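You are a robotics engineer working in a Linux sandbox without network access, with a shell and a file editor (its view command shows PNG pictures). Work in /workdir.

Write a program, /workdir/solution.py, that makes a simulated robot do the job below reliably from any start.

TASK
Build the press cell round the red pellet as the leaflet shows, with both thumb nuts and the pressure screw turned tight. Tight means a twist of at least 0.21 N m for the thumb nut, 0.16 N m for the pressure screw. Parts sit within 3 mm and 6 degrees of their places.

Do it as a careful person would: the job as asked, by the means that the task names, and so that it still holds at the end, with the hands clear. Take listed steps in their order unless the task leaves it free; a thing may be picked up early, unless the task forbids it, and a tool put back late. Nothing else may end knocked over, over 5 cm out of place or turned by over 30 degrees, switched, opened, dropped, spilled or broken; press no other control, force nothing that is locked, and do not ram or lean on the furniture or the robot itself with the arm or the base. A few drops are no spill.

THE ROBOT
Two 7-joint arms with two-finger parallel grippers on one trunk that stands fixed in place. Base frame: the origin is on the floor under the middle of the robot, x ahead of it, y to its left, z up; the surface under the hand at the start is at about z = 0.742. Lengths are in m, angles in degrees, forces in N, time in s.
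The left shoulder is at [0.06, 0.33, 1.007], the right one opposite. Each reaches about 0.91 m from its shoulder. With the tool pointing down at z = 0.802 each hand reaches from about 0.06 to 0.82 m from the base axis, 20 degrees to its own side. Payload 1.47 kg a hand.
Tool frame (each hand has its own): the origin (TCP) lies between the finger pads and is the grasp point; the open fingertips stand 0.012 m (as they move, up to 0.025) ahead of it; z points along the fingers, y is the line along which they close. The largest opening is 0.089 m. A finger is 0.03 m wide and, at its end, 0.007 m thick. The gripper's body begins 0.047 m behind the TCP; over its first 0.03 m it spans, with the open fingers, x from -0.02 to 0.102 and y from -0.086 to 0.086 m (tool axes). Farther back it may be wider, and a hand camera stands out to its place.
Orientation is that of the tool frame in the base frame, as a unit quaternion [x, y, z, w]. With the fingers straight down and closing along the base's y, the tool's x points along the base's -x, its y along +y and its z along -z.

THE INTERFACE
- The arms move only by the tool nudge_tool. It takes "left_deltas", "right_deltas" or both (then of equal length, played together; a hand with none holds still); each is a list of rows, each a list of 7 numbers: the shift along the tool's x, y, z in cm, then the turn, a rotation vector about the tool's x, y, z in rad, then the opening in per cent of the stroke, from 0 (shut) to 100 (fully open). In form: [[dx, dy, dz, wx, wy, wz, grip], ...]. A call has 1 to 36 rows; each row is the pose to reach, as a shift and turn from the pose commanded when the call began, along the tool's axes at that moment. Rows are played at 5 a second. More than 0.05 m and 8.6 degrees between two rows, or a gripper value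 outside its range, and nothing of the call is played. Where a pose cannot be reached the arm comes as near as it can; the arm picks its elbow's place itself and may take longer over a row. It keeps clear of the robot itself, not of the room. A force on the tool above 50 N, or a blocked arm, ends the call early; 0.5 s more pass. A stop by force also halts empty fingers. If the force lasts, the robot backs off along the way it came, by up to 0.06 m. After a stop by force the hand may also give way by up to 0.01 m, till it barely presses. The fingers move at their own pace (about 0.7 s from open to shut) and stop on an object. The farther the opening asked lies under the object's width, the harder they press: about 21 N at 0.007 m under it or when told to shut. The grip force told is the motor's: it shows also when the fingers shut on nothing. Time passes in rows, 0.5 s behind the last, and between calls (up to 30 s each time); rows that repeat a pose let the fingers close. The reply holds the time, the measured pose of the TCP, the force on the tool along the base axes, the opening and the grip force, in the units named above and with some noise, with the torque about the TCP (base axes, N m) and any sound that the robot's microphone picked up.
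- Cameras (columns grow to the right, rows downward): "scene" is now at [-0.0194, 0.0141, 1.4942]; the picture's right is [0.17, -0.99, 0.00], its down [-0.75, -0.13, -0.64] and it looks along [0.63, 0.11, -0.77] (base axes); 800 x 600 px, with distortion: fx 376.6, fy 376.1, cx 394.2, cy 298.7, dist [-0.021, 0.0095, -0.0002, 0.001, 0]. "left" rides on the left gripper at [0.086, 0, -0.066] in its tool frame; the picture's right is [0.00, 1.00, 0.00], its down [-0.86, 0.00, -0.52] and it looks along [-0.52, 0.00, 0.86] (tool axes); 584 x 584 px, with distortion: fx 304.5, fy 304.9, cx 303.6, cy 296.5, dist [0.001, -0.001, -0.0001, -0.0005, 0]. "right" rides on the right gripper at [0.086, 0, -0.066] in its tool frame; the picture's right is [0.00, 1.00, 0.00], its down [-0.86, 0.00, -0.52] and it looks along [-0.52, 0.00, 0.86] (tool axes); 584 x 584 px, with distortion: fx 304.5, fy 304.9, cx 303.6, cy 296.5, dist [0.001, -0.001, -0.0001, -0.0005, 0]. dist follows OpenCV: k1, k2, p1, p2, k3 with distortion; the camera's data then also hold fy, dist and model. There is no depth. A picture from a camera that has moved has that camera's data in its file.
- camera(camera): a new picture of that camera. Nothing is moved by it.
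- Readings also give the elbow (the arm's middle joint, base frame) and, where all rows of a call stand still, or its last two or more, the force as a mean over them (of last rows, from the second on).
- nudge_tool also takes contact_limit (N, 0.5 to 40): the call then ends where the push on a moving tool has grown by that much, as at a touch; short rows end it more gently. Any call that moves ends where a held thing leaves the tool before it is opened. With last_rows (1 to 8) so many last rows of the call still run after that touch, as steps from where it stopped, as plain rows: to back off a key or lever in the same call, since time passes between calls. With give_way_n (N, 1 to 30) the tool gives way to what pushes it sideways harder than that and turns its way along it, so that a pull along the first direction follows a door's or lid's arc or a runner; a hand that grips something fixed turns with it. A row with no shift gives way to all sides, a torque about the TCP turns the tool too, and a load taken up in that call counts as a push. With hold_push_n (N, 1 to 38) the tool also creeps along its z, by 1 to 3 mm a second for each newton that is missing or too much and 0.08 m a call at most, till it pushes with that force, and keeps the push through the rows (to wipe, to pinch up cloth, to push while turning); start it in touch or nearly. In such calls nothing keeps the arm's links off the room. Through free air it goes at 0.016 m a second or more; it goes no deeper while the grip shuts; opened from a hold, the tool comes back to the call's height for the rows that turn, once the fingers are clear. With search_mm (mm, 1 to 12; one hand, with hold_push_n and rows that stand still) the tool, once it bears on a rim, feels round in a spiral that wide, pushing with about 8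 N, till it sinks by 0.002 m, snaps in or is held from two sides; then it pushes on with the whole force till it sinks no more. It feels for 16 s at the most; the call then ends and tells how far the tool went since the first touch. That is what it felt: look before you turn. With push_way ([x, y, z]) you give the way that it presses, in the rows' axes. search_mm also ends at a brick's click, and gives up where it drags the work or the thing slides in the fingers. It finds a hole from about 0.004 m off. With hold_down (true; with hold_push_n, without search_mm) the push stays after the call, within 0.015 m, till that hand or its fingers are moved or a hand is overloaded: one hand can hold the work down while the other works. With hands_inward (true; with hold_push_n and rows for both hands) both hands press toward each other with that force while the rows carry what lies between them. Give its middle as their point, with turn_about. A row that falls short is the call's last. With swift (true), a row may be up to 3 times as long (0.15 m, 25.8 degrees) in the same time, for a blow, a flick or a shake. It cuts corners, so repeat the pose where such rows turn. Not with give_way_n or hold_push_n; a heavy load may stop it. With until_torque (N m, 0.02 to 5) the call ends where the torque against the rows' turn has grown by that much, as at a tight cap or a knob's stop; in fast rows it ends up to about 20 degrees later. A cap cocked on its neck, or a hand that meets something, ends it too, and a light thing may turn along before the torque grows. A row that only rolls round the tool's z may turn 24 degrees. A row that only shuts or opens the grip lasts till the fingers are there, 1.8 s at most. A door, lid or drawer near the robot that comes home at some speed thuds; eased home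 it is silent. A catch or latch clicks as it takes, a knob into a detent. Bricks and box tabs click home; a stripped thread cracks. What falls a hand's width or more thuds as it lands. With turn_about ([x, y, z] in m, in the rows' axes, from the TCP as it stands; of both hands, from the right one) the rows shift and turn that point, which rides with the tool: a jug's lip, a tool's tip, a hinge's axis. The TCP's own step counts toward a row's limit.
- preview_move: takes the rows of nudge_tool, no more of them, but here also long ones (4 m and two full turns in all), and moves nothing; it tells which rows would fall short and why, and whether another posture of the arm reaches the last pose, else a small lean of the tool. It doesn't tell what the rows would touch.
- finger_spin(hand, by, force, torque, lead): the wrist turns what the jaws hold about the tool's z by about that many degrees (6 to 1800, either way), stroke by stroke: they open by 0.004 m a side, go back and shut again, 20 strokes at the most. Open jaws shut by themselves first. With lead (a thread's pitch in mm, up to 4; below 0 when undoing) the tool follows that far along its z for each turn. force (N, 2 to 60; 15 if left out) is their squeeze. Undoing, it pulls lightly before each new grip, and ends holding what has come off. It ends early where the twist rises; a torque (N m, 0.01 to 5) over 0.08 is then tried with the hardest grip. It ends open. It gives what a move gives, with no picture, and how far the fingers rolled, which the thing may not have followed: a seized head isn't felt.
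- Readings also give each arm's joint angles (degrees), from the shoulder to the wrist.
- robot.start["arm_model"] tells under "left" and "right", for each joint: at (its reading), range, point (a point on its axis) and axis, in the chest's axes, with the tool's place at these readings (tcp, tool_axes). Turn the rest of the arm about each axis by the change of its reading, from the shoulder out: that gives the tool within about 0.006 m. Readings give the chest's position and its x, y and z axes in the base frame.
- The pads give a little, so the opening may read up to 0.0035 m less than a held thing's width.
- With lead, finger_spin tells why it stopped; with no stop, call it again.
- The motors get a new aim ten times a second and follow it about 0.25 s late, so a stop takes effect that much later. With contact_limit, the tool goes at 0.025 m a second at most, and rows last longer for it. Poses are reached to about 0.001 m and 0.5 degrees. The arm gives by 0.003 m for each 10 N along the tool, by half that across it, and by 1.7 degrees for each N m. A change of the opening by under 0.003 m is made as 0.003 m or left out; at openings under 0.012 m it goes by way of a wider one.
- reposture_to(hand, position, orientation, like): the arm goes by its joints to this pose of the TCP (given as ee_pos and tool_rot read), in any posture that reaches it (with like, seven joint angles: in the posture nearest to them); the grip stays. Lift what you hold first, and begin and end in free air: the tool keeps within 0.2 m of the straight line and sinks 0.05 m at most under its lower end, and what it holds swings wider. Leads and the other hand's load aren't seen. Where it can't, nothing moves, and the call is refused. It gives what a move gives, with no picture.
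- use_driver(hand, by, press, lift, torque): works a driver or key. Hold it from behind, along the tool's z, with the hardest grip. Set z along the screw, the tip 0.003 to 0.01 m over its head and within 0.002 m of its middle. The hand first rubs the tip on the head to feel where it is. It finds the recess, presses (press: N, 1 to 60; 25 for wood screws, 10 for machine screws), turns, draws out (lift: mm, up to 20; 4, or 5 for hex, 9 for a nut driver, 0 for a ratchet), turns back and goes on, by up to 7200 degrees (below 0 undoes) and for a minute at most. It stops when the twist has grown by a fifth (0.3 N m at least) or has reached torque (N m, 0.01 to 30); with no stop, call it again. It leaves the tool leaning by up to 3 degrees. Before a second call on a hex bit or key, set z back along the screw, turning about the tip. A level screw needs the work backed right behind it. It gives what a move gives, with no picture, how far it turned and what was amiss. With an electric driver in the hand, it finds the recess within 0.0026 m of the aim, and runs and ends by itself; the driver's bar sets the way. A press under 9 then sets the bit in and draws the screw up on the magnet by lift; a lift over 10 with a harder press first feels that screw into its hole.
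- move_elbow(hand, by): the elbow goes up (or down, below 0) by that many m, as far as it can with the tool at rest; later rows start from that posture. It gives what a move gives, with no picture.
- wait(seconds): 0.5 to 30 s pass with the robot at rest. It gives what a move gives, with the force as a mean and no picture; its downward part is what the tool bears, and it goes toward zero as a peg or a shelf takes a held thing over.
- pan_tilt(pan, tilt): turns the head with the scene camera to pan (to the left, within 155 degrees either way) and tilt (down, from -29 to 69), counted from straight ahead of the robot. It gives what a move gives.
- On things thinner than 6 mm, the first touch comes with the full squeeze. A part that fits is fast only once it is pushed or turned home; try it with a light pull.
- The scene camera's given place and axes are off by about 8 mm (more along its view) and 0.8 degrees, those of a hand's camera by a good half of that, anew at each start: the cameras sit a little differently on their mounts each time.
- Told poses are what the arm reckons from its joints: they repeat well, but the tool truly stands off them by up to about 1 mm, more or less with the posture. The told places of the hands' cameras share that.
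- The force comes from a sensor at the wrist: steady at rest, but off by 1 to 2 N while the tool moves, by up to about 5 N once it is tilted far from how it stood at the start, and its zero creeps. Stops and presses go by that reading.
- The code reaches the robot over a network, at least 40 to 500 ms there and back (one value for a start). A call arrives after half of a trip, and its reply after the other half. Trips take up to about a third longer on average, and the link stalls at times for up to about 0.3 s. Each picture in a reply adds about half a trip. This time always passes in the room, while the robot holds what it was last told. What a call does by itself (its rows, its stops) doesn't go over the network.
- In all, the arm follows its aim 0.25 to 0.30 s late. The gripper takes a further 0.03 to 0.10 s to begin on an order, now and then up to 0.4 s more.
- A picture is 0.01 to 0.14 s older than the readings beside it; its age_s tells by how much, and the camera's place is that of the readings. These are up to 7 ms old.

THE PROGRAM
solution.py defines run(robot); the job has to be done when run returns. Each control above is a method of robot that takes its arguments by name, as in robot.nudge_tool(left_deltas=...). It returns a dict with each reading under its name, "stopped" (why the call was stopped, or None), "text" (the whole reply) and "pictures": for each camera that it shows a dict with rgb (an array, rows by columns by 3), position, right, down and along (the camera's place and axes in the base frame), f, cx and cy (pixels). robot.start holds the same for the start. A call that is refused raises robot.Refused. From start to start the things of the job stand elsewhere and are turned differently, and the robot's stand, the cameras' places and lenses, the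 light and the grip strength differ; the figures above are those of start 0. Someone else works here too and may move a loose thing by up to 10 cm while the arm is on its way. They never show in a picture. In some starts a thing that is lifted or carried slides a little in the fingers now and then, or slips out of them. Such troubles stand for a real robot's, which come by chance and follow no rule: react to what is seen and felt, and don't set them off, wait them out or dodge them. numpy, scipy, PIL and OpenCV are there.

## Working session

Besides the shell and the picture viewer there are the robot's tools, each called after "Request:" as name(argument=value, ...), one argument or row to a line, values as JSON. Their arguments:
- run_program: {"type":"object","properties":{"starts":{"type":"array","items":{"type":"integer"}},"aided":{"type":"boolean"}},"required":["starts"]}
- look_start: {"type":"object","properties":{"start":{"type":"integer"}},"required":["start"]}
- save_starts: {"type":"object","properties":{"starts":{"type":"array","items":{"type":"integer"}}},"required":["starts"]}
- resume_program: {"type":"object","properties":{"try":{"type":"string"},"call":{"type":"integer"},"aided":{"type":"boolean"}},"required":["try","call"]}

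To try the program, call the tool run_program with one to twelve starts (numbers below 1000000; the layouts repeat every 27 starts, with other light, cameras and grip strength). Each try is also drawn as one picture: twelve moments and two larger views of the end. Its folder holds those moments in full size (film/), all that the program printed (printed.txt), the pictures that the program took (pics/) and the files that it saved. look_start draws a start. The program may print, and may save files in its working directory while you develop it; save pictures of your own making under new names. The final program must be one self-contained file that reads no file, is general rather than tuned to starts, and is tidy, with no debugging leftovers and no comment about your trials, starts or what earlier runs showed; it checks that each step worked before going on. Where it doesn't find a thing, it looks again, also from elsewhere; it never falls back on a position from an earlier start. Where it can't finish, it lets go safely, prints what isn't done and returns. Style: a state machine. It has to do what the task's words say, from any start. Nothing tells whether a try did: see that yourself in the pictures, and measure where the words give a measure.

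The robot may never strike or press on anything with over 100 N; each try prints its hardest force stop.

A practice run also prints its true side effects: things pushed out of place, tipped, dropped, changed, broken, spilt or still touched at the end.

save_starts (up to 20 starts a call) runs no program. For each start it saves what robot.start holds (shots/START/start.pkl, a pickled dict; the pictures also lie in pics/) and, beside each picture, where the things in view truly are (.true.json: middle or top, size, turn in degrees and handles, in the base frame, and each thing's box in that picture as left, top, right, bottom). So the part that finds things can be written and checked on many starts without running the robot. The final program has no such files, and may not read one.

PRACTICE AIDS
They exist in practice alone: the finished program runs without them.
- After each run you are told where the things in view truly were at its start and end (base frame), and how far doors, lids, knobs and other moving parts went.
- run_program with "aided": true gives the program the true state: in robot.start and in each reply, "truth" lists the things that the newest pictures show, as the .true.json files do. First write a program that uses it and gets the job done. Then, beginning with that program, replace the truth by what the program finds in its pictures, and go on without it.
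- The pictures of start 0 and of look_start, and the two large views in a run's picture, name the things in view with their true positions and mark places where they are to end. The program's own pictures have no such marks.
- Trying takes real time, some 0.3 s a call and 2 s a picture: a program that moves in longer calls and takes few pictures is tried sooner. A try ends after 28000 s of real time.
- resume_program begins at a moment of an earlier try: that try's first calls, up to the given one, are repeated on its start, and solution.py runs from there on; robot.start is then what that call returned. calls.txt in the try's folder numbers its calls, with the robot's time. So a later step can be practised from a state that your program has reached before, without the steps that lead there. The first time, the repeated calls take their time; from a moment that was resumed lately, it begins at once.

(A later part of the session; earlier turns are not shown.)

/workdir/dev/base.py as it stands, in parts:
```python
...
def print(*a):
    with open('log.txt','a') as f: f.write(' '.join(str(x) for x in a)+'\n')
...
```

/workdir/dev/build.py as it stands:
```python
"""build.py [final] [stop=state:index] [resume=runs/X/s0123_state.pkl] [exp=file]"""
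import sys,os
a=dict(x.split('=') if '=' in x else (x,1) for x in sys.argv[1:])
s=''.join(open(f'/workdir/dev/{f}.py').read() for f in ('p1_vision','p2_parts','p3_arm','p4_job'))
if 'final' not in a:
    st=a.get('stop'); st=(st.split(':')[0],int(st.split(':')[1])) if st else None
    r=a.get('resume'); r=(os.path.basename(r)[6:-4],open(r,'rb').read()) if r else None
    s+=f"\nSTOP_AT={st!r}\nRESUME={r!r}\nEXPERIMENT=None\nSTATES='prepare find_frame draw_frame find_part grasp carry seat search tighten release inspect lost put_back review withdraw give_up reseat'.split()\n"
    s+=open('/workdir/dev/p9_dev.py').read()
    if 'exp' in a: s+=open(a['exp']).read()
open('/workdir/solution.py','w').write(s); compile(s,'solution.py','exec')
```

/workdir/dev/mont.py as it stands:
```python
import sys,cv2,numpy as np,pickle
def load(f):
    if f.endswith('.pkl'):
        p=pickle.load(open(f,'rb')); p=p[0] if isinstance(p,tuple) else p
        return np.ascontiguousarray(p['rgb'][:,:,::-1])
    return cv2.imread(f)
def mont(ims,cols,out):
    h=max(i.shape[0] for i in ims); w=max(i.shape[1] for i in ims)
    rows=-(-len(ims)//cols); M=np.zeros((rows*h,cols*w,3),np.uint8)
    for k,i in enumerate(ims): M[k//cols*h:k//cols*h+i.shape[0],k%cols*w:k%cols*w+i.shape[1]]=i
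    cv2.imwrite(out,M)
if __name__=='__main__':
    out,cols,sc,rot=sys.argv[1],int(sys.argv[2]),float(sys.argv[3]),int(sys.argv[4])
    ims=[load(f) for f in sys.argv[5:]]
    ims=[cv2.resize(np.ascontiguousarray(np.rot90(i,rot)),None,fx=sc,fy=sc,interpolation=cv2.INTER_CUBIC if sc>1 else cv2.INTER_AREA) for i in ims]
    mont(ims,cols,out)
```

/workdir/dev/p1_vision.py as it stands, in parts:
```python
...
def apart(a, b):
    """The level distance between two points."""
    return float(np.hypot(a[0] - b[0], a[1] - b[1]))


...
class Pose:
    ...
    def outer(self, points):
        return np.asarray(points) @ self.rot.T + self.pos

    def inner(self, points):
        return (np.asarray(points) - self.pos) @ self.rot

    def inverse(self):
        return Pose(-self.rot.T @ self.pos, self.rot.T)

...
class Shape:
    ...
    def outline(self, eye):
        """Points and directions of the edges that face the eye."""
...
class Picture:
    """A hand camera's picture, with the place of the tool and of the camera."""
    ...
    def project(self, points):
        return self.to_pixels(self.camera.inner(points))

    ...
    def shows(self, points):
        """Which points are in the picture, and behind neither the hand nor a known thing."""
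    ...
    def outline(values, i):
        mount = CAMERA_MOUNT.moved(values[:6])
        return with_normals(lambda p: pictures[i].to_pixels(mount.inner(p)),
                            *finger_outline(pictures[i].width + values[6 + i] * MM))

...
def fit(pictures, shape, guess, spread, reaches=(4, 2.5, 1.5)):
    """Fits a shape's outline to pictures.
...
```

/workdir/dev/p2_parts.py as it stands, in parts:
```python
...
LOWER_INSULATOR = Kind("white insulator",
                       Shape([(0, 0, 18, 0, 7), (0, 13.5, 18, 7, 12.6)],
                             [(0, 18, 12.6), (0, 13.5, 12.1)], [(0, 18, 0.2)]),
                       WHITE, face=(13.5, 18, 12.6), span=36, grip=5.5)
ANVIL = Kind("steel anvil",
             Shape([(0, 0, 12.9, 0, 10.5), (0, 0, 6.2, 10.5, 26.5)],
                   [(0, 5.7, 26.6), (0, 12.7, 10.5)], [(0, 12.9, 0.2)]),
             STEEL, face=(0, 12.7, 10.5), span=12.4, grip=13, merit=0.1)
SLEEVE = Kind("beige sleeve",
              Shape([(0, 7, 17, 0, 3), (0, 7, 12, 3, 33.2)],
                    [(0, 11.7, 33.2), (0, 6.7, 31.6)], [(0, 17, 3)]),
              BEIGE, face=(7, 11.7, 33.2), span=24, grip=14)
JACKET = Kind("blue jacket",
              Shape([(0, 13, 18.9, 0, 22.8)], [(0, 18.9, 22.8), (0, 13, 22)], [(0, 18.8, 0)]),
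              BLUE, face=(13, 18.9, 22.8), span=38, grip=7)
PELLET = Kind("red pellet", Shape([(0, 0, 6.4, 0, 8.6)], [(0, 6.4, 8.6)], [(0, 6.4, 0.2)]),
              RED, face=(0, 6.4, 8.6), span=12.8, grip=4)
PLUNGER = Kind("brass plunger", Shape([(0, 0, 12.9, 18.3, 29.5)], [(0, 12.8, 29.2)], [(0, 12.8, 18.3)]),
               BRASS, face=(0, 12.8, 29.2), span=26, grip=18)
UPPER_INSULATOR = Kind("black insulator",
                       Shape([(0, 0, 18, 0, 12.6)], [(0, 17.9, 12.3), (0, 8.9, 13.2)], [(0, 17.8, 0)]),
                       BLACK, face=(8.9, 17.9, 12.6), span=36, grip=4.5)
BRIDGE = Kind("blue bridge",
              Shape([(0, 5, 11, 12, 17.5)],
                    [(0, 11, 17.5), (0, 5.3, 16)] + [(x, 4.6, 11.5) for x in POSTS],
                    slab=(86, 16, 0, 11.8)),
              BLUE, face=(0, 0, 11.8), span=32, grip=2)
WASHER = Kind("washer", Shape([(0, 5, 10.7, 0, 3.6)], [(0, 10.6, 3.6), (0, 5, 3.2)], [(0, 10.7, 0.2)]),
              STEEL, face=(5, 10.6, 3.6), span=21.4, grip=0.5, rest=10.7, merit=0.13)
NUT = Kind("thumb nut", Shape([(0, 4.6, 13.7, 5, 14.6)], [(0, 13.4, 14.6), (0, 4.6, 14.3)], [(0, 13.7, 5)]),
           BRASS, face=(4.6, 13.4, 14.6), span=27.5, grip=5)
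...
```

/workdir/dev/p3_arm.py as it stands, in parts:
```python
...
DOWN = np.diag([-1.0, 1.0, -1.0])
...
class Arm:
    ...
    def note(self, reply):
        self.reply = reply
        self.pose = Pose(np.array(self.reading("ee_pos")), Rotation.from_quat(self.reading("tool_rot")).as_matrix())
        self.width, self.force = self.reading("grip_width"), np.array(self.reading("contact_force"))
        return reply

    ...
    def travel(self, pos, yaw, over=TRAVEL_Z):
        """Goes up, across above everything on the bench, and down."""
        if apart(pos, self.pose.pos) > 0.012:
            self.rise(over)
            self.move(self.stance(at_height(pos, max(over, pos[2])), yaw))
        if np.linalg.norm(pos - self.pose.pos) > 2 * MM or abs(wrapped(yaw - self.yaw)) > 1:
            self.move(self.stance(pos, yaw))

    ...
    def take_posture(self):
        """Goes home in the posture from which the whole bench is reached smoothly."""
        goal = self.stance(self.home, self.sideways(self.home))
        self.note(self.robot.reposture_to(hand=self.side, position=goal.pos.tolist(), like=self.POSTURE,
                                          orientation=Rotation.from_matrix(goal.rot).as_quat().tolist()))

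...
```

Request:
run_program(
  starts=[0],
  aided=true,
)

```text
start 0: the program ran to its end; ended at 198 s after 190 calls; force stops 0; side effects: none; picture: runs/009_start0/film.png
truly, at the start (base frame, m): press cell frame middle [0.574, 0.082, 0.809], turned 172.0 degrees; white insulator middle [0.57, 0.316, 0.753], turned -88.0 degrees; steel anvil middle [0.63, 0.379, 0.759], turned -88.0 degrees; beige sleeve middle [0.572, 0.254, 0.763], turned -88.0 degrees; blue jacket middle [0.692, 0.381, 0.758], turned -88.0 degrees; red pellet middle [0.632, 0.317, 0.751], turned -88.0 degrees; brass plunger middle [0.696, 0.257, 0.761], turned -88.0 degrees; black insulator middle [0.568, 0.378, 0.753], turned -88.0 degrees; blue bridge middle [0.71, -0.175, 0.755], turned -91.0 degrees; thick washer middle [0.649, -0.112, 0.755], turned -91.0 degrees; thick washer middle [0.648, -0.174, 0.755], turned -91.0 degrees; thumb nut middle [0.591, -0.111, 0.753], turned 89.0 degrees; thumb nut middle [0.59, -0.173, 0.753], turned 89.0 degrees; pressure screw middle [0.647, -0.236, 0.771], turned 89.0 degrees; white clamp tray middle [0.65, -0.174, 0.753], turned -91.0 degrees; grey piston tray middle [0.632, 0.317, 0.75], turned -88.0 degrees
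truly, at the end (base frame, m): press cell frame middle [0.574, 0.082, 0.809], turned 172.0 degrees; white insulator middle [0.57, 0.316, 0.753], turned -88.0 degrees; steel anvil middle [0.63, 0.379, 0.759], turned -88.0 degrees; beige sleeve middle [0.572, 0.254, 0.763], turned -88.0 degrees; blue jacket middle [0.692, 0.381, 0.758], turned -88.0 degrees; red pellet middle [0.632, 0.317, 0.751], turned -88.0 degrees; brass plunger middle [0.696, 0.257, 0.761], turned -88.0 degrees; black insulator middle [0.568, 0.378, 0.753], turned -88.0 degrees; blue bridge middle [0.71, -0.175, 0.755], turned -91.0 degrees; thick washer middle [0.649, -0.112, 0.755], turned -91.0 degrees; thick washer middle [0.648, -0.174, 0.755], turned -91.0 degrees; thumb nut middle [0.591, -0.111, 0.753], turned 89.0 degrees; thumb nut middle [0.59, -0.173, 0.753], turned 89.0 degrees; pressure screw middle [0.647, -0.236, 0.771], turned 89.0 degrees; grey piston tray middle [0.632, 0.317, 0.75], turned -88.0 degrees; white clamp tray middle [0.65, -0.174, 0.753], turned -91.0 degrees
```

View /workdir/pics/m.png

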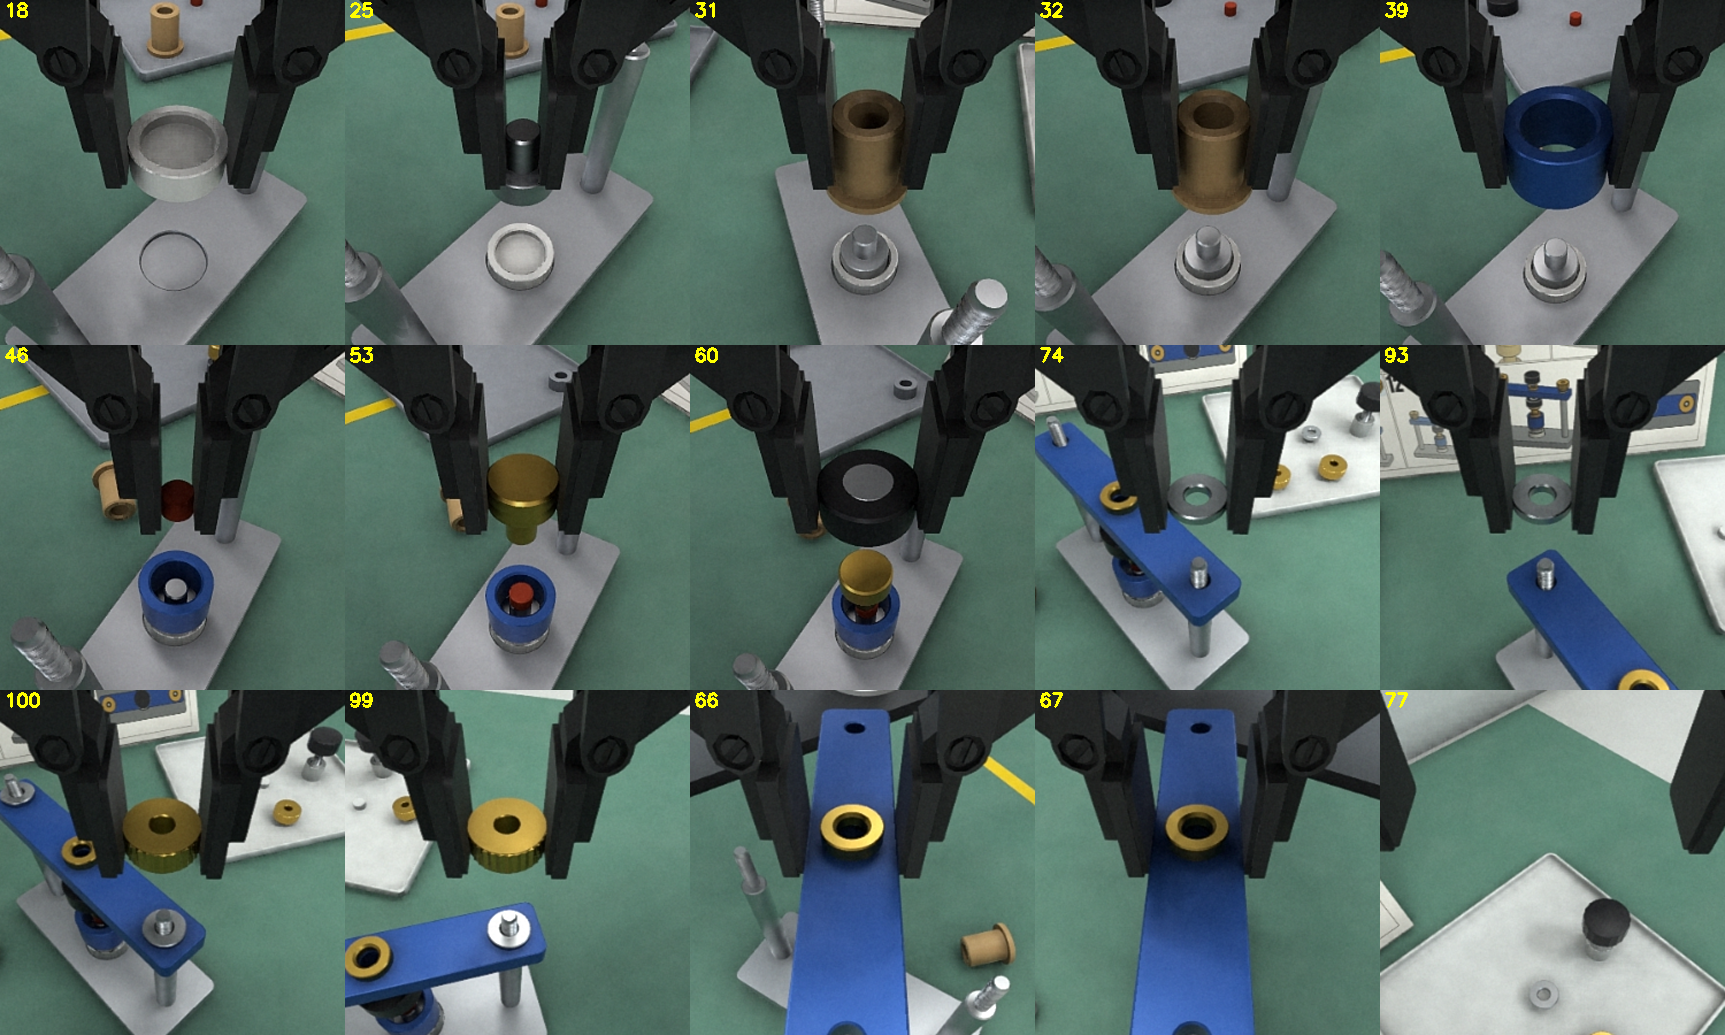

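```bash
cd /workdir; python3 - <<'E'
import pickle,numpy as np
from scipy.spatial.transform import Rotation as R
np.set_printoptions(suppress=True,linewidth=200,precision=1)
o=pickle.load(open('runs/009_start0/e1.pkl','rb'))
p0,R0=o[0][1:3]; print(p0,R0)
c=np.cumsum([x[0] for x in o],0)
m=np.array([np.r_[1000*(x[1]-p0)@R0,R.from_matrix(R0.T@x[2]).as_rotvec(degrees=True)] for x in o])
for k,ax in enumerate((0,1,2,4,5)):
    s=slice(1+28*k,29+28*k); print(ax,'cmd',c[s,ax]); print('  got',m[s,ax]); print('  other std',(m[s]-c[s]).std(0).round(2).tolist())
for i in range(141,165): print(c[i,:3],m[i,:3],(m[i]-c[i]),np.array([o[i][1]])[0]*1000)
print(m[-6:])
E
```

```text
[0.5 0.2 0.8] [[-0. -1. -0.]
 [-1. -0.  0.]
 [-0.  0. -1.]]
0 cmd [0.2 0.4 0.6 0.8 1.  1.2 1.4 1.6 1.8 2.  2.2 2.4 2.6 2.8 2.6 2.4 2.2 2.  1.8 1.6 1.4 1.2 1.  0.8 0.6 0.4 0.2 0. ]
  got [-0.1 -0.1 -0.1  0.   1.1  0.9  0.9  0.9  0.9  2.1  1.9  1.9  1.9  1.9  1.9  1.9  1.9  1.9  1.9  0.8  0.9  0.9  0.9  0.9 -0.2 -0.1 -0.1 -0.1]
  other std [0.31, 0.13, 0.09, 0.0, 0.0, 0.0]
1 cmd [0.2 0.4 0.6 0.8 1.  1.2 1.4 1.6 1.8 2.  2.2 2.4 2.6 2.8 2.6 2.4 2.2 2.  1.8 1.6 1.4 1.2 1.  0.8 0.6 0.4 0.2 0. ]
  got [0.  0.  1.1 0.9 0.9 1.  0.9 1.9 1.9 1.9 1.9 2.9 2.8 2.8 2.8 2.8 2.8 2.8 1.7 1.8 1.8 1.8 1.8 0.6 0.7 0.7 0.7 0.7]
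  other std [0.15, 0.36, 0.12, 0.0, 0.0, 0.0]
2 cmd [0.2 0.4 0.6 0.8 1.  1.2 1.4 1.6 1.8 2.  2.2 2.4 2.6 2.8 2.6 2.4 2.2 2.  1.8 1.6 1.4 1.2 1.  0.8 0.6 0.4 0.2 0. ]
  got [ 0.1  0.1  0.1  0.9  0.9  0.9  0.9  0.9  1.8  1.7  1.7  1.7  1.7  3.2  3.1  3.1  1.6  1.7  1.7  1.7  1.7  0.9  1.   1.   1.   1.  -0.2 -0.1]
  other std [0.15, 0.33, 0.41, 0.0, 0.0, 0.0]
4 cmd [0.1 0.2 0.3 0.4 0.5 0.6 0.7 0.8 0.9 1.  1.1 1.2 1.3 1.4 1.3 1.2 1.1 1.  0.9 0.8 0.7 0.6 0.5 0.4 0.3 0.2 0.1 0. ]
  got [0.  0.5 0.5 0.5 0.5 0.5 1.1 1.1 1.1 1.1 1.1 1.4 1.5 1.5 1.5 1.5 1.5 1.1 1.1 1.1 1.1 1.1 0.5 0.5 0.5 0.5 0.5 0.1]
  other std [0.11, 0.21, 0.08, 0.1, 0.15, 0.01]
5 cmd [0.1 0.2 0.3 0.4 0.5 0.6 0.7 0.8 0.9 1.  1.1 1.2 1.3 1.4 1.3 1.2 1.1 1.  0.9 0.8 0.7 0.6 0.5 0.4 0.3 0.2 0.1 0. ]
  got [-0.  -0.   0.5  0.5  0.5  0.5  0.5  1.   1.   1.   1.   1.   1.5  1.5  1.5  1.5  0.9  1.   1.   1.   1.   0.4  0.5  0.5  0.5  0.5 -0.  -0. ]
  other std [0.0, 0.04, 0.02, 0.0, 0.0, 0.16]
[ 0.4 -0.7 -1.4] [-0.4 -0.7 -1.8] [-0.8 -0.  -0.4  0.2 -0.  -0. ] [492.9 200.6 851.7]
[-1.   0.2 -0.1] [-1.2  0.7 -0.1] [-0.2  0.5  0.   0.1  0.1 -0.2] [491.5 201.4 850. ]
[-0.7  0.9 -0. ] [-1.2  0.6 -0.4] [-0.5 -0.3 -0.4  0.1  0.1 -0. ] [491.6 201.4 850.3]
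[ 0.6  1.9 -1.5] [ 0.3  1.7 -1.7] [-0.3 -0.2 -0.2  0.1  0.1 -0. ] [490.5 199.9 851.6]
[ 1.7  0.5 -0.8] [ 1.   0.3 -1.7] [-0.7 -0.2 -0.9  0.1  0.1 -0. ] [491.9 199.2 851.6]
[ 0.7  1.6 -0.7] [-0.1  1.8 -0.5] [-0.8  0.2  0.2  0.1  0.1 -0. ] [490.4 200.3 850.4]
[ 0.1  1.3 -2.1] [ 0.3  1.6 -2. ] [ 0.2  0.3  0.1  0.1  0.1 -0. ] [490.6 199.9 851.9]
[-1.   1.9 -1.7] [-1.4  2.  -1.6] [-0.4  0.1  0.1  0.1  0.1 -0.2] [490.2 201.6 851.5]
[-0.7  1.5 -0.2] [-0.9  1.7 -0.3] [-0.2  0.2 -0.1  0.1  0.1 -0. ] [490.5 201.1 850.2]
[0.7 2.1 0.3] [ 0.4  2.5 -0.5] [-0.3  0.4 -0.8  0.1  0.1 -0. ] [489.7 199.8 850.4]
[ 1.3  1.7 -0.8] [ 1.3  2.2 -0.6] [-0.   0.5  0.2  0.1  0.1 -0. ] [490.  198.9 850.5]
[ 2.   1.8 -1.4] [ 1.1  2.3 -1.4] [-0.9  0.5 -0.   0.1  0.1 -0. ] [489.9 199.1 851.3]
[ 1.9  3.  -0.1] [ 1.4  3.3 -0.4] [-0.5  0.3 -0.3  0.1  0.1 -0. ] [488.9 198.8 850.3]
[ 1.5  3.2 -0.6] [ 1.3  3.1 -0.6] [-0.2 -0.1  0.   0.1  0.1 -0. ] [489.1 198.9 850.5]
[ 1.8  2.7 -0.9] [ 1.3  3.1 -0.6] [-0.5  0.4  0.3  0.1  0.1 -0. ] [489.1 198.9 850.5]
[ 3.   1.9 -0.6] [ 2.6  2.3 -0.5] [-0.4  0.4  0.1  0.1  0.1 -0. ] [489.9 197.6 850.4]
[1.7 2.9 0.3] [1.3 2.7 0.5] [-0.4 -0.2  0.2  0.1  0.1 -0.2] [489.5 198.9 849.4]
[ 0.9  4.  -1. ] [ 0.6  4.2 -1.4] [-0.3  0.2 -0.4  0.1  0.1 -0. ] [488.  199.6 851.3]
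[ 0.4  3.  -1.2] [ 0.4  2.8 -1.5] [-0.  -0.2 -0.3  0.1  0.1 -0. ] [489.4 199.8 851.4]
[ 1.3  2.2 -2.5] [ 1.7  3.  -2.4] [ 0.4  0.9  0.1  0.1  0.1 -0. ] [489.2 198.5 852.3]
[ 1.   1.2 -3.8] [ 0.6  1.7 -3.6] [-0.5  0.5  0.2  0.1  0.1 -0. ] [490.5 199.6 853.5]
[ 1.3  0.6 -3.2] [ 1.2  0.5 -3.8] [-0.1 -0.1 -0.6  0.1  0.1 -0. ] [491.7 199.  853.7]
[ 0.4  2.  -3.6] [-0.   2.8 -3.4] [-0.4  0.8  0.2  0.1  0.1 -0. ] [489.4 200.2 853.3]
[-0.8  2.4 -2.4] [-1.3  2.5 -2.4] [-0.5  0.1 -0.   0.1  0.1 -0.2] [489.7 201.5 852.3]
[[ 0.4 12.   2.   0.2 -0.  -0. ]
 [ 0.6 11.9  2.1  0.1  0.1 -0. ]
 [ 0.6 11.9  2.1  0.1  0.1 -0. ]
 [ 0.6 11.9  2.1  0.1  0.1 -0. ]
 [ 0.6 11.9  2.1  0.1  0.1 -0. ]
 [ 0.6 11.9  2.1  0.1  0.1 -0. ]]
```

```bash
cd /workdir; cat > dev/e1.py <<'E'
def EXPERIMENT(job):
    r=job.robot._r; a=job.arms['left']; a.take_posture()
    a.travel(np.array([0.493,0.04,0.85+.08]),35.0)
    a.travel(np.array([0.40,0.1,0.83]),35.0)
    out=[]
    def go(d,rows=1,**k):
        rep=r.nudge_tool(left_deltas=[[*(np.array(d[:3])/10*(i+1)/rows),*np.radians(d[3:]),100] for i in range(rows)],**k); a.note(rep)
        out.append((d,a.pose.pos,a.pose.rot,rep['left_joint angles']))
    go([0]*6)
    for ax,st in ((0,.25),(1,.25),(4,.15)):
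        for sg in (1,-1):
            for i in range(14):
                d=[0.]*6; d[ax]=sg*st; go(d)
    for sg in (1,-1):
        for i in range(14): go([*(a.pose.rot.T@[0,0,-2*sg]),0,0,0],2,contact_limit=3)
    _pk.dump(out,open('e1.pkl','wb'))
E
python3 dev/build.py exp=dev/e1.py
```

```text
(no output)
```

Request:
run_program(
  starts=[0],
  aided=true,
)

```text
start 0: the program ran to its end; ended at 128 s after 119 calls; force stops 0; side effects: none; picture: runs/010_start0/film.png
truly, at the start (base frame, m): press cell frame middle [0.574, 0.082, 0.809], turned 172.0 degrees; white insulator middle [0.57, 0.316, 0.753], turned -88.0 degrees; steel anvil middle [0.63, 0.379, 0.759], turned -88.0 degrees; beige sleeve middle [0.572, 0.254, 0.763], turned -88.0 degrees; blue jacket middle [0.692, 0.381, 0.758], turned -88.0 degrees; red pellet middle [0.632, 0.317, 0.751], turned -88.0 degrees; brass plunger middle [0.696, 0.257, 0.761], turned -88.0 degrees; black insulator middle [0.568, 0.378, 0.753], turned -88.0 degrees; blue bridge middle [0.71, -0.175, 0.755], turned -91.0 degrees; thick washer middle [0.649, -0.112, 0.755], turned -91.0 degrees; thick washer middle [0.648, -0.174, 0.755], turned -91.0 degrees; thumb nut middle [0.591, -0.111, 0.753], turned 89.0 degrees; thumb nut middle [0.59, -0.173, 0.753], turned 89.0 degrees; pressure screw middle [0.647, -0.236, 0.771], turned 89.0 degrees; white clamp tray middle [0.65, -0.174, 0.753], turned -91.0 degrees; grey piston tray middle [0.632, 0.317, 0.75], turned -88.0 degrees
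truly, at the end (base frame, m): press cell frame middle [0.574, 0.082, 0.809], turned 172.0 degrees; white insulator middle [0.57, 0.316, 0.753], turned -88.0 degrees; steel anvil middle [0.63, 0.379, 0.759], turned -88.0 degrees; beige sleeve middle [0.572, 0.254, 0.763], turned -88.0 degrees; blue jacket middle [0.692, 0.381, 0.758], turned -88.0 degrees; red pellet middle [0.632, 0.317, 0.751], turned -88.0 degrees; brass plunger middle [0.696, 0.257, 0.761], turned -88.0 degrees; black insulator middle [0.568, 0.378, 0.753], turned -88.0 degrees; blue bridge middle [0.71, -0.175, 0.755], turned -91.0 degrees; thick washer middle [0.649, -0.112, 0.755], turned -91.0 degrees; thick washer middle [0.648, -0.174, 0.755], turned -91.0 degrees; thumb nut middle [0.591, -0.111, 0.753], turned 89.0 degrees; thumb nut middle [0.59, -0.173, 0.753], turned 89.0 degrees; pressure screw middle [0.647, -0.236, 0.771], turned 89.0 degrees; grey piston tray middle [0.632, 0.317, 0.75], turned -88.0 degrees; white clamp tray middle [0.65, -0.174, 0.753], turned -91.0 degrees
```

```bash
cd /workdir; python3 - <<'E'
import pickle,numpy as np
from scipy.spatial.transform import Rotation as R
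np.set_printoptions(suppress=True,linewidth=200,precision=1)
o=pickle.load(open('runs/010_start0/e1.pkl','rb'))
p0,R0=o[0][1:3]
m=np.array([np.r_[1000*(x[1]-p0),R.from_matrix(x[2]@R0.T).as_rotvec(degrees=True)] for x in o])
for k,axes in enumerate(((0,1,2),(0,1,2),(3,4,5),(0,1,2))):
    s=slice(1+28*k,29+28*k)
    for ax in axes: print(k,ax,m[s,ax])
E
```

```text
0 0 [ 0.   0.   0.   0.  -1.1 -1.  -1.  -1.  -1.  -2.  -1.9 -1.9 -1.9 -1.9 -1.9 -1.9 -1.9 -1.9 -1.9 -0.7 -0.8 -0.9 -0.9 -0.9  0.   0.   0.   0. ]
0 1 [ 0.   0.   0.   0.  -0.2 -0.1 -0.1 -0.1 -0.1 -1.3 -1.2 -1.2 -1.2 -1.2 -1.2 -1.2 -1.2 -1.2 -1.2 -1.  -1.1 -0.1 -0.2 -0.2  0.1  0.   0.   0. ]
0 2 [ 0.1  0.   0.   0.1  0.1  0.   0.   0.   0.   0.1  0.1  0.1  0.1  0.1  0.1  0.1  0.1  0.1  0.1  0.   0.   0.1  0.1  0.1 -0.1 -0.1 -0.1 -0.1]
1 0 [ 0.   0.  -0.2 -0.3 -0.3 -0.3 -0.3 -0.3 -0.9 -0.9 -0.9 -0.9 -1.  -1.  -1.  -1.  -1.  -0.8 -1.  -1.  -1.  -1.  -1.  -0.7 -0.7 -0.7  0.5  0.4]
1 1 [0.  0.  0.9 0.8 0.8 0.8 0.8 0.8 1.4 1.3 1.3 2.5 2.4 2.4 2.4 2.4 2.4 2.  1.5 1.5 1.5 1.5 1.5 0.4 0.5 0.5 0.8 0.7]
1 2 [-0.1 -0.1  0.1  0.1  0.1  0.1  0.1  0.1  0.2  0.2  0.2  0.   0.   0.   0.   0.   0.   0.   0.   0.   0.   0.   0.  -0.2 -0.1 -0.1 -0.2 -0.2]
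2 3 [ 0.   0.  -0.1 -0.1 -0.1 -0.1 -0.4 -0.4 -0.5 -0.5 -0.5 -0.5 -1.1 -1.1 -1.1 -1.1 -0.8 -0.8 -0.7 -0.7 -0.7 -0.7 -0.2 -0.2 -0.2 -0.2  0.   0. ]
2 4 [0.  0.  0.6 0.6 0.6 0.6 0.8 0.8 1.3 1.3 1.3 1.3 1.7 1.7 1.7 1.7 1.4 1.4 1.  1.  1.  1.  0.5 0.5 0.5 0.5 0.  0. ]
2 5 [ 0.   0.  -0.  -0.  -0.  -0.  -0.1 -0.1 -0.1 -0.1 -0.1 -0.1 -0.1 -0.1 -0.1 -0.1 -0.  -0.  -0.  -0.  -0.  -0.  -0.  -0.  -0.  -0.   0.   0. ]
3 0 [ 0.5  0.3  0.2  0.5  0.2  0.2  0.5  0.4  0.5  0.5  0.6  0.5  0.8  0.6  0.4  0.1  0.4  0.2  0.2  0.   0.   0.2  0.1  0.1 -0.1  0.1 -0.1 -0.2]
3 1 [ 0.2  0.1  0.3  0.2  0.1  0.4  0.2  0.1  0.1  0.2 -0.1  0.1 -0.3  0.1  0.   0.1  0.3  0.1  0.2  0.3  0.4  0.4  0.5  0.5  0.4  0.4  0.5  0.1]
3 2 [ -2.   -4.1  -6.3  -8.3  -9.2 -11.6 -13.7 -15.9 -18.1 -19.9 -22.5 -24.3 -25.9 -27.3 -25.8 -23.4 -21.4 -19.8 -18.1 -16.  -13.7 -11.7  -9.7  -7.6  -5.5  -3.6  -1.5   0.5]
```

```bash
cd /workdir; cat > dev/L.py <<'E'
import sys;sys.path.insert(0,'/workdir/dev')
exec(''.join(open(f'/workdir/dev/{f}.py').read() for f in ('p1_vision','p2_parts','p3_arm','p4_job')))
import pickle,time,json,glob,os,re
from mont import mont
np.set_printoptions(suppress=True,linewidth=220,precision=2)
def V(run,n):
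    shot,tcp,w,mp,mr,mat,side,truth=pickle.load(open(f'/workdir/runs/{run}/v{n:03d}.pkl','rb'))
    shot=dict(shot); shot['rgb']=cv2.imdecode(shot['rgb'],1)
    p=Picture(shot,tcp,w,Pose(mp,mr)); p.mat=mat; p.side=side; p.n=n
    p.truth=(truth['things'] if isinstance(truth,dict) else truth) or []
    return p
def mm(v): return np.round(1000*np.asarray(v),1)
def crop(p,at,half=50,k=4,things=(),gamma=0.7):
    u=np.round(p.project(np.array(at))).astype(int)
    im=np.pad(p.rgb,((300,300),(300,300),(0,0)))[u[1]+300-half:u[1]+300+half,u[0]+300-half:u[0]+300+half,::-1]
    im=cv2.resize((255*(im/255.)**gamma).astype(np.uint8),None,fx=k,fy=k,interpolation=cv2.INTER_CUBIC)
    for shape,pose in things:
        pts=pose.outer(shape.outline(pose.inner(p.camera.pos))[0]); pts=pts[p.shows(pts)]
        for q in (p.project(pts)-u+half+0.5)*k-0.5: cv2.circle(im,tuple(np.round(q).astype(int).tolist()),1,(255,0,255),-1)
    return np.ascontiguousarray(im[::-1,::-1])
E
python3 - <<'E'
exec(open('/workdir/dev/L.py').read())
for n,name in ((18,'white'),(25,'anvil'),(32,'sleeve'),(39,'jacket'),(46,'pellet'),(53,'plunger'),(60,'black'),(66,'bridge'),(67,'bridge'),(74,'washer'),(100,'nut')):
    p=V('008_start0',n)
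    for t in p.truth:
        if name in t['name'] and 'tray' not in t['name'] and apart(t['centre'],p.tool.pos)<0.02: print(n,t['name'],mm(p.tool.inner(t['centre'])),t['tilt'],t['foot_top_z'],mm(p.tool.pos[2]-t['foot_top_z'][0]))
E
```

```text
18 white insulator [-1.   0.1 21.7] 0 [0.832, 0.846] 28.7
25 steel anvil [ 0.  -0.2 23.8] 0 [0.823, 0.85] 36.8
32 beige sleeve [-0.6 -0.9 20.8] 0 [0.831, 0.865] 37.8
39 blue jacket [-0.7 -0.4 18.9] 0 [0.849, 0.873] 30.9
46 red pellet [-0.7 -0.2 22.7] 0 [0.848, 0.858] 27.7
53 brass plunger [-1.  -0.2 26.9] 0 [0.847, 0.879] 42.9
60 black insulator [-0.4 -0.3 20.6] 1 [0.87, 0.885] 27.6
66 blue bridge [ 0.4 -0.3 23.1] 1 [0.908, 0.928] 33.1
67 blue bridge [-0.1  0.4 23.4] 1 [0.909, 0.929] 33.4
74 thick washer [ 0.6 -0.4 21.6] 1 [0.916, 0.921] 24.6
100 thumb nut [-1.  -0.3 22.3] 0 [0.915, 0.93] 29.3
```

```bash
cd /workdir; awk '/^GRASP blue bridge/{p=1} /^SEAT blue bridge/{p=0} p' runs/008_start0/log.txt | cut -c1-170; python3 - <<'E'
exec(open('/workdir/dev/L.py').read())
ims=[]
for n in (66,67):
  p=V('008_start0',n)
  for z in (27.1,31.5):
    g=p.tool@Pose(np.array([0.0003,0,z/1000]),DOWN)
    m=fit([p],BRIDGE.shape,g,(3,.5,3,0,6,1),(8,5,3,2)); h=p.tool.inverse()@m.pose
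    print(n,z,mm(h.pos),Rotation.from_matrix(h.rot@DOWN).as_rotvec(degrees=True),m.score)
  ims.append(crop(p,p.tool.outer([0.03,0,0.02]),230,2,[(BRIDGE.shape,m.pose)]))
mont(ims,2,'pics/m.png')
E
```

```text
GRASP blue bridge c266 t452
    c267 t455 r 5  [ 709.5 -174.3  935.3] yaw-31.2 [ 0.  -0.3] F [0.3, 0.1, 0.1] Mz 0.03 w 88.7 0.1 j  
    c268 t456 r 3  [ 710.  -175.2  860.3] yaw-31.2 [-0.  -0.1] F [-0.1, 0.1, 0.2] Mz 0.04 w 88.7 0.2 j  
    pic 64 (c269)
    c270 t460 r 11  [ 709.6 -174.1  860. ] yaw-91.1 [ 0.2 -0. ] F [0.0, 0.2, 0.0] Mz 0.03 w 88.7 0.1 j [15, 46, -3, 68, 2, 66, -76] 
    pic 65 (c271)
  FIT blue bridge [64, 65] [ 709.9 -174.7  745.6] yaw88.9 tilt0.0 d [-0.2 -0.3 -0.1] [ 0.  0. -0.] score 0.91 share 1.00
    c272 t461 r 3  [ 710.  -175.4  795.9] yaw-91.1 [ 0.2 -0. ] F [0.2, 0.1, 0.2] Mz 0.02 w 43.7 0.1 j  
    c273 t462 r 2  [ 709.5 -174.5  795.6] yaw-91.1 [-0.4 -0.1] F [-0.1, 0.3, -0.2] Mz 0.02 w 43.7 0.0 j  
    c274 t464 r 2  [ 710.4 -174.4  795.5] yaw-91.1 [ 0.2 -0. ] F [-0.4, 0.2, -0.5] Mz 0.02 w 43.7 0.1 j  
    c275 t467 r 15 {'contact_limit': 3.0} [ 709.8 -174.6  771.5] yaw-91.1 [0.1 0.1] F [-0.1, 0.3, -0.3] Mz 0.03 w 43.7 0.1 j [16, 52, -4, 71, 4, 56, -78] 
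    c276 t468 r 1  [ 709.8 -174.6  772.7] yaw-91.1 [ 0.2 -0. ] F [-0.2, 0.4, -0.1] Mz 0.03 w 43.7 0.2 j  
    c277 t470 r 2  [ 709.8 -174.8  771.5] yaw-91.1 [ 0.2 -0. ] F [-0.3, 0.4, 0.0] Mz 0.03 w 43.7 0.0 j  
    c278 t471 r 2  [ 709.9 -174.7  772.7] yaw-91.1 [-0.4 -0.1] F [0.0, 0.2, -0.1] Mz 0.02 w 43.7 0.0 j  
    c279 t473 r 3  [ 709.8 -174.7  772.7] yaw-91.1 [-0.5  0. ] F [-0.5, 0.3, 0.1] Mz 0.02 w 31.9 21.0 j  
    c280 t474 r 4  [ 710.  -174.6  802.3] yaw-91.1 [-0.4 -0.1] F [-0.1, 0.3, -2.1] Mz 0.04 w 31.9 21.5 j  
  held [ 0.3  0.  27.1] [0.  0.5 0. ] 
CARRY blue bridge c280 t474
    c281 t476 r 6  [ 710.9 -175.   942.5] yaw-91.1 [0.  0.3] F [-0.3, 0.4, -1.7] Mz 0.03 w 31.9 21.2 j  
    c282 t484 r 34  [492.4  41.  941.1] yaw147.1 [-0.2 -0.2] F [-0.4, 0.5, -1.9] Mz 0.04 w 31.9 21.0 j [56, 21, -18, 95, 7, 65, 69] 
    pic 66 (c283)
    c284 t487 r 11  [492.9  41.3 942.4] yaw-153.8 [ 0.2 -0.1] F [-0.1, 0.4, -2.5] Mz 0.03 w 31.9 21.1 j [48, 20, -9, 95, 4, 65, 12] 
    pic 67 (c285)
  FIT blue bridge [67] [493.   42.1 913. ] yaw-154.3 tilt1.8 d [-0.  -0.5 -2.3] [-0.  -2.4 -0.5] score 0.43 share 0.92
  FIT frame [66, 67] [493.1  41.5 741.7] yaw26.8 tilt0.0 d [-0.1  0.   0.9] [0.  0.  0.1] score 0.65 share 0.81
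  held [ 0.3 -0.5 29.4] [ 0.  -2.   0.5] 
66 27.1 [-1.1  0.2 30.8] [-0.   -2.33 -0.17] 0.48517316579818726
66 31.5 [-0.4  0.  33.2] [0.   0.59 0.01] 0.8343520164489746
67 27.1 [ 0.3 -0.3 29.3] [ 0.   -1.93  0.29] 0.4251427948474884
67 31.5 [ 0.4 -0.  33.1] [-0.    0.32  0.02] 0.8807366490364075
```

View /workdir/pics/m.png

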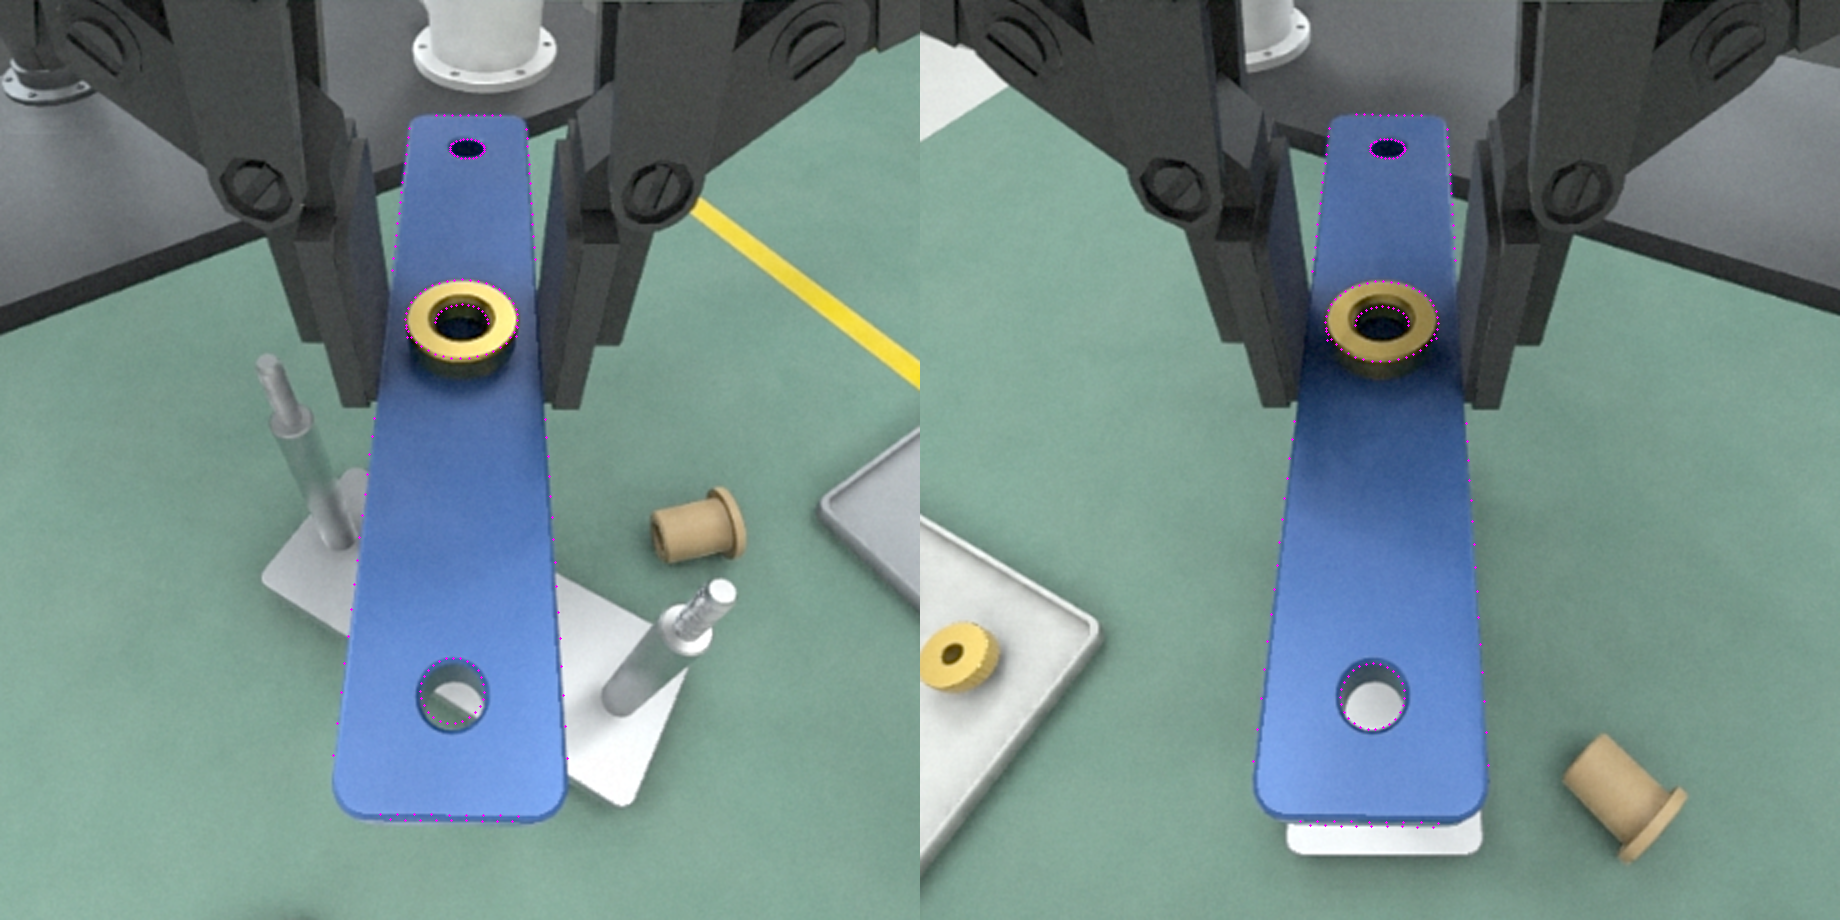

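```bash
cd /workdir; python3 - <<'E'
exec(open('/workdir/dev/L.py').read())
ims=[]
for n,k,x,z in ((18,LOWER_INSULATOR,-.4,29),(25,ANVIL,-.4,37.4),(32,SLEEVE,.2,38),(39,JACKET,.6,31.2),(46,PELLET,.2,28),(53,PLUNGER,-.3,42.8),(60,UPPER_INSULATOR,-.1,27.6),(74,WASHER,.6,24.7),(100,NUT,-.4,29.6)):
    p=V('008_start0',n); g=p.tool@Pose(np.array([x/1000,0,z/1000]),DOWN)
    ims.append(crop(p,g.outer([0,0,k.height/2]),65,4.6,[(k.shape,g)],0.6))
mont(ims,3,'pics/m.png')
E
```

```text
(no output)
```

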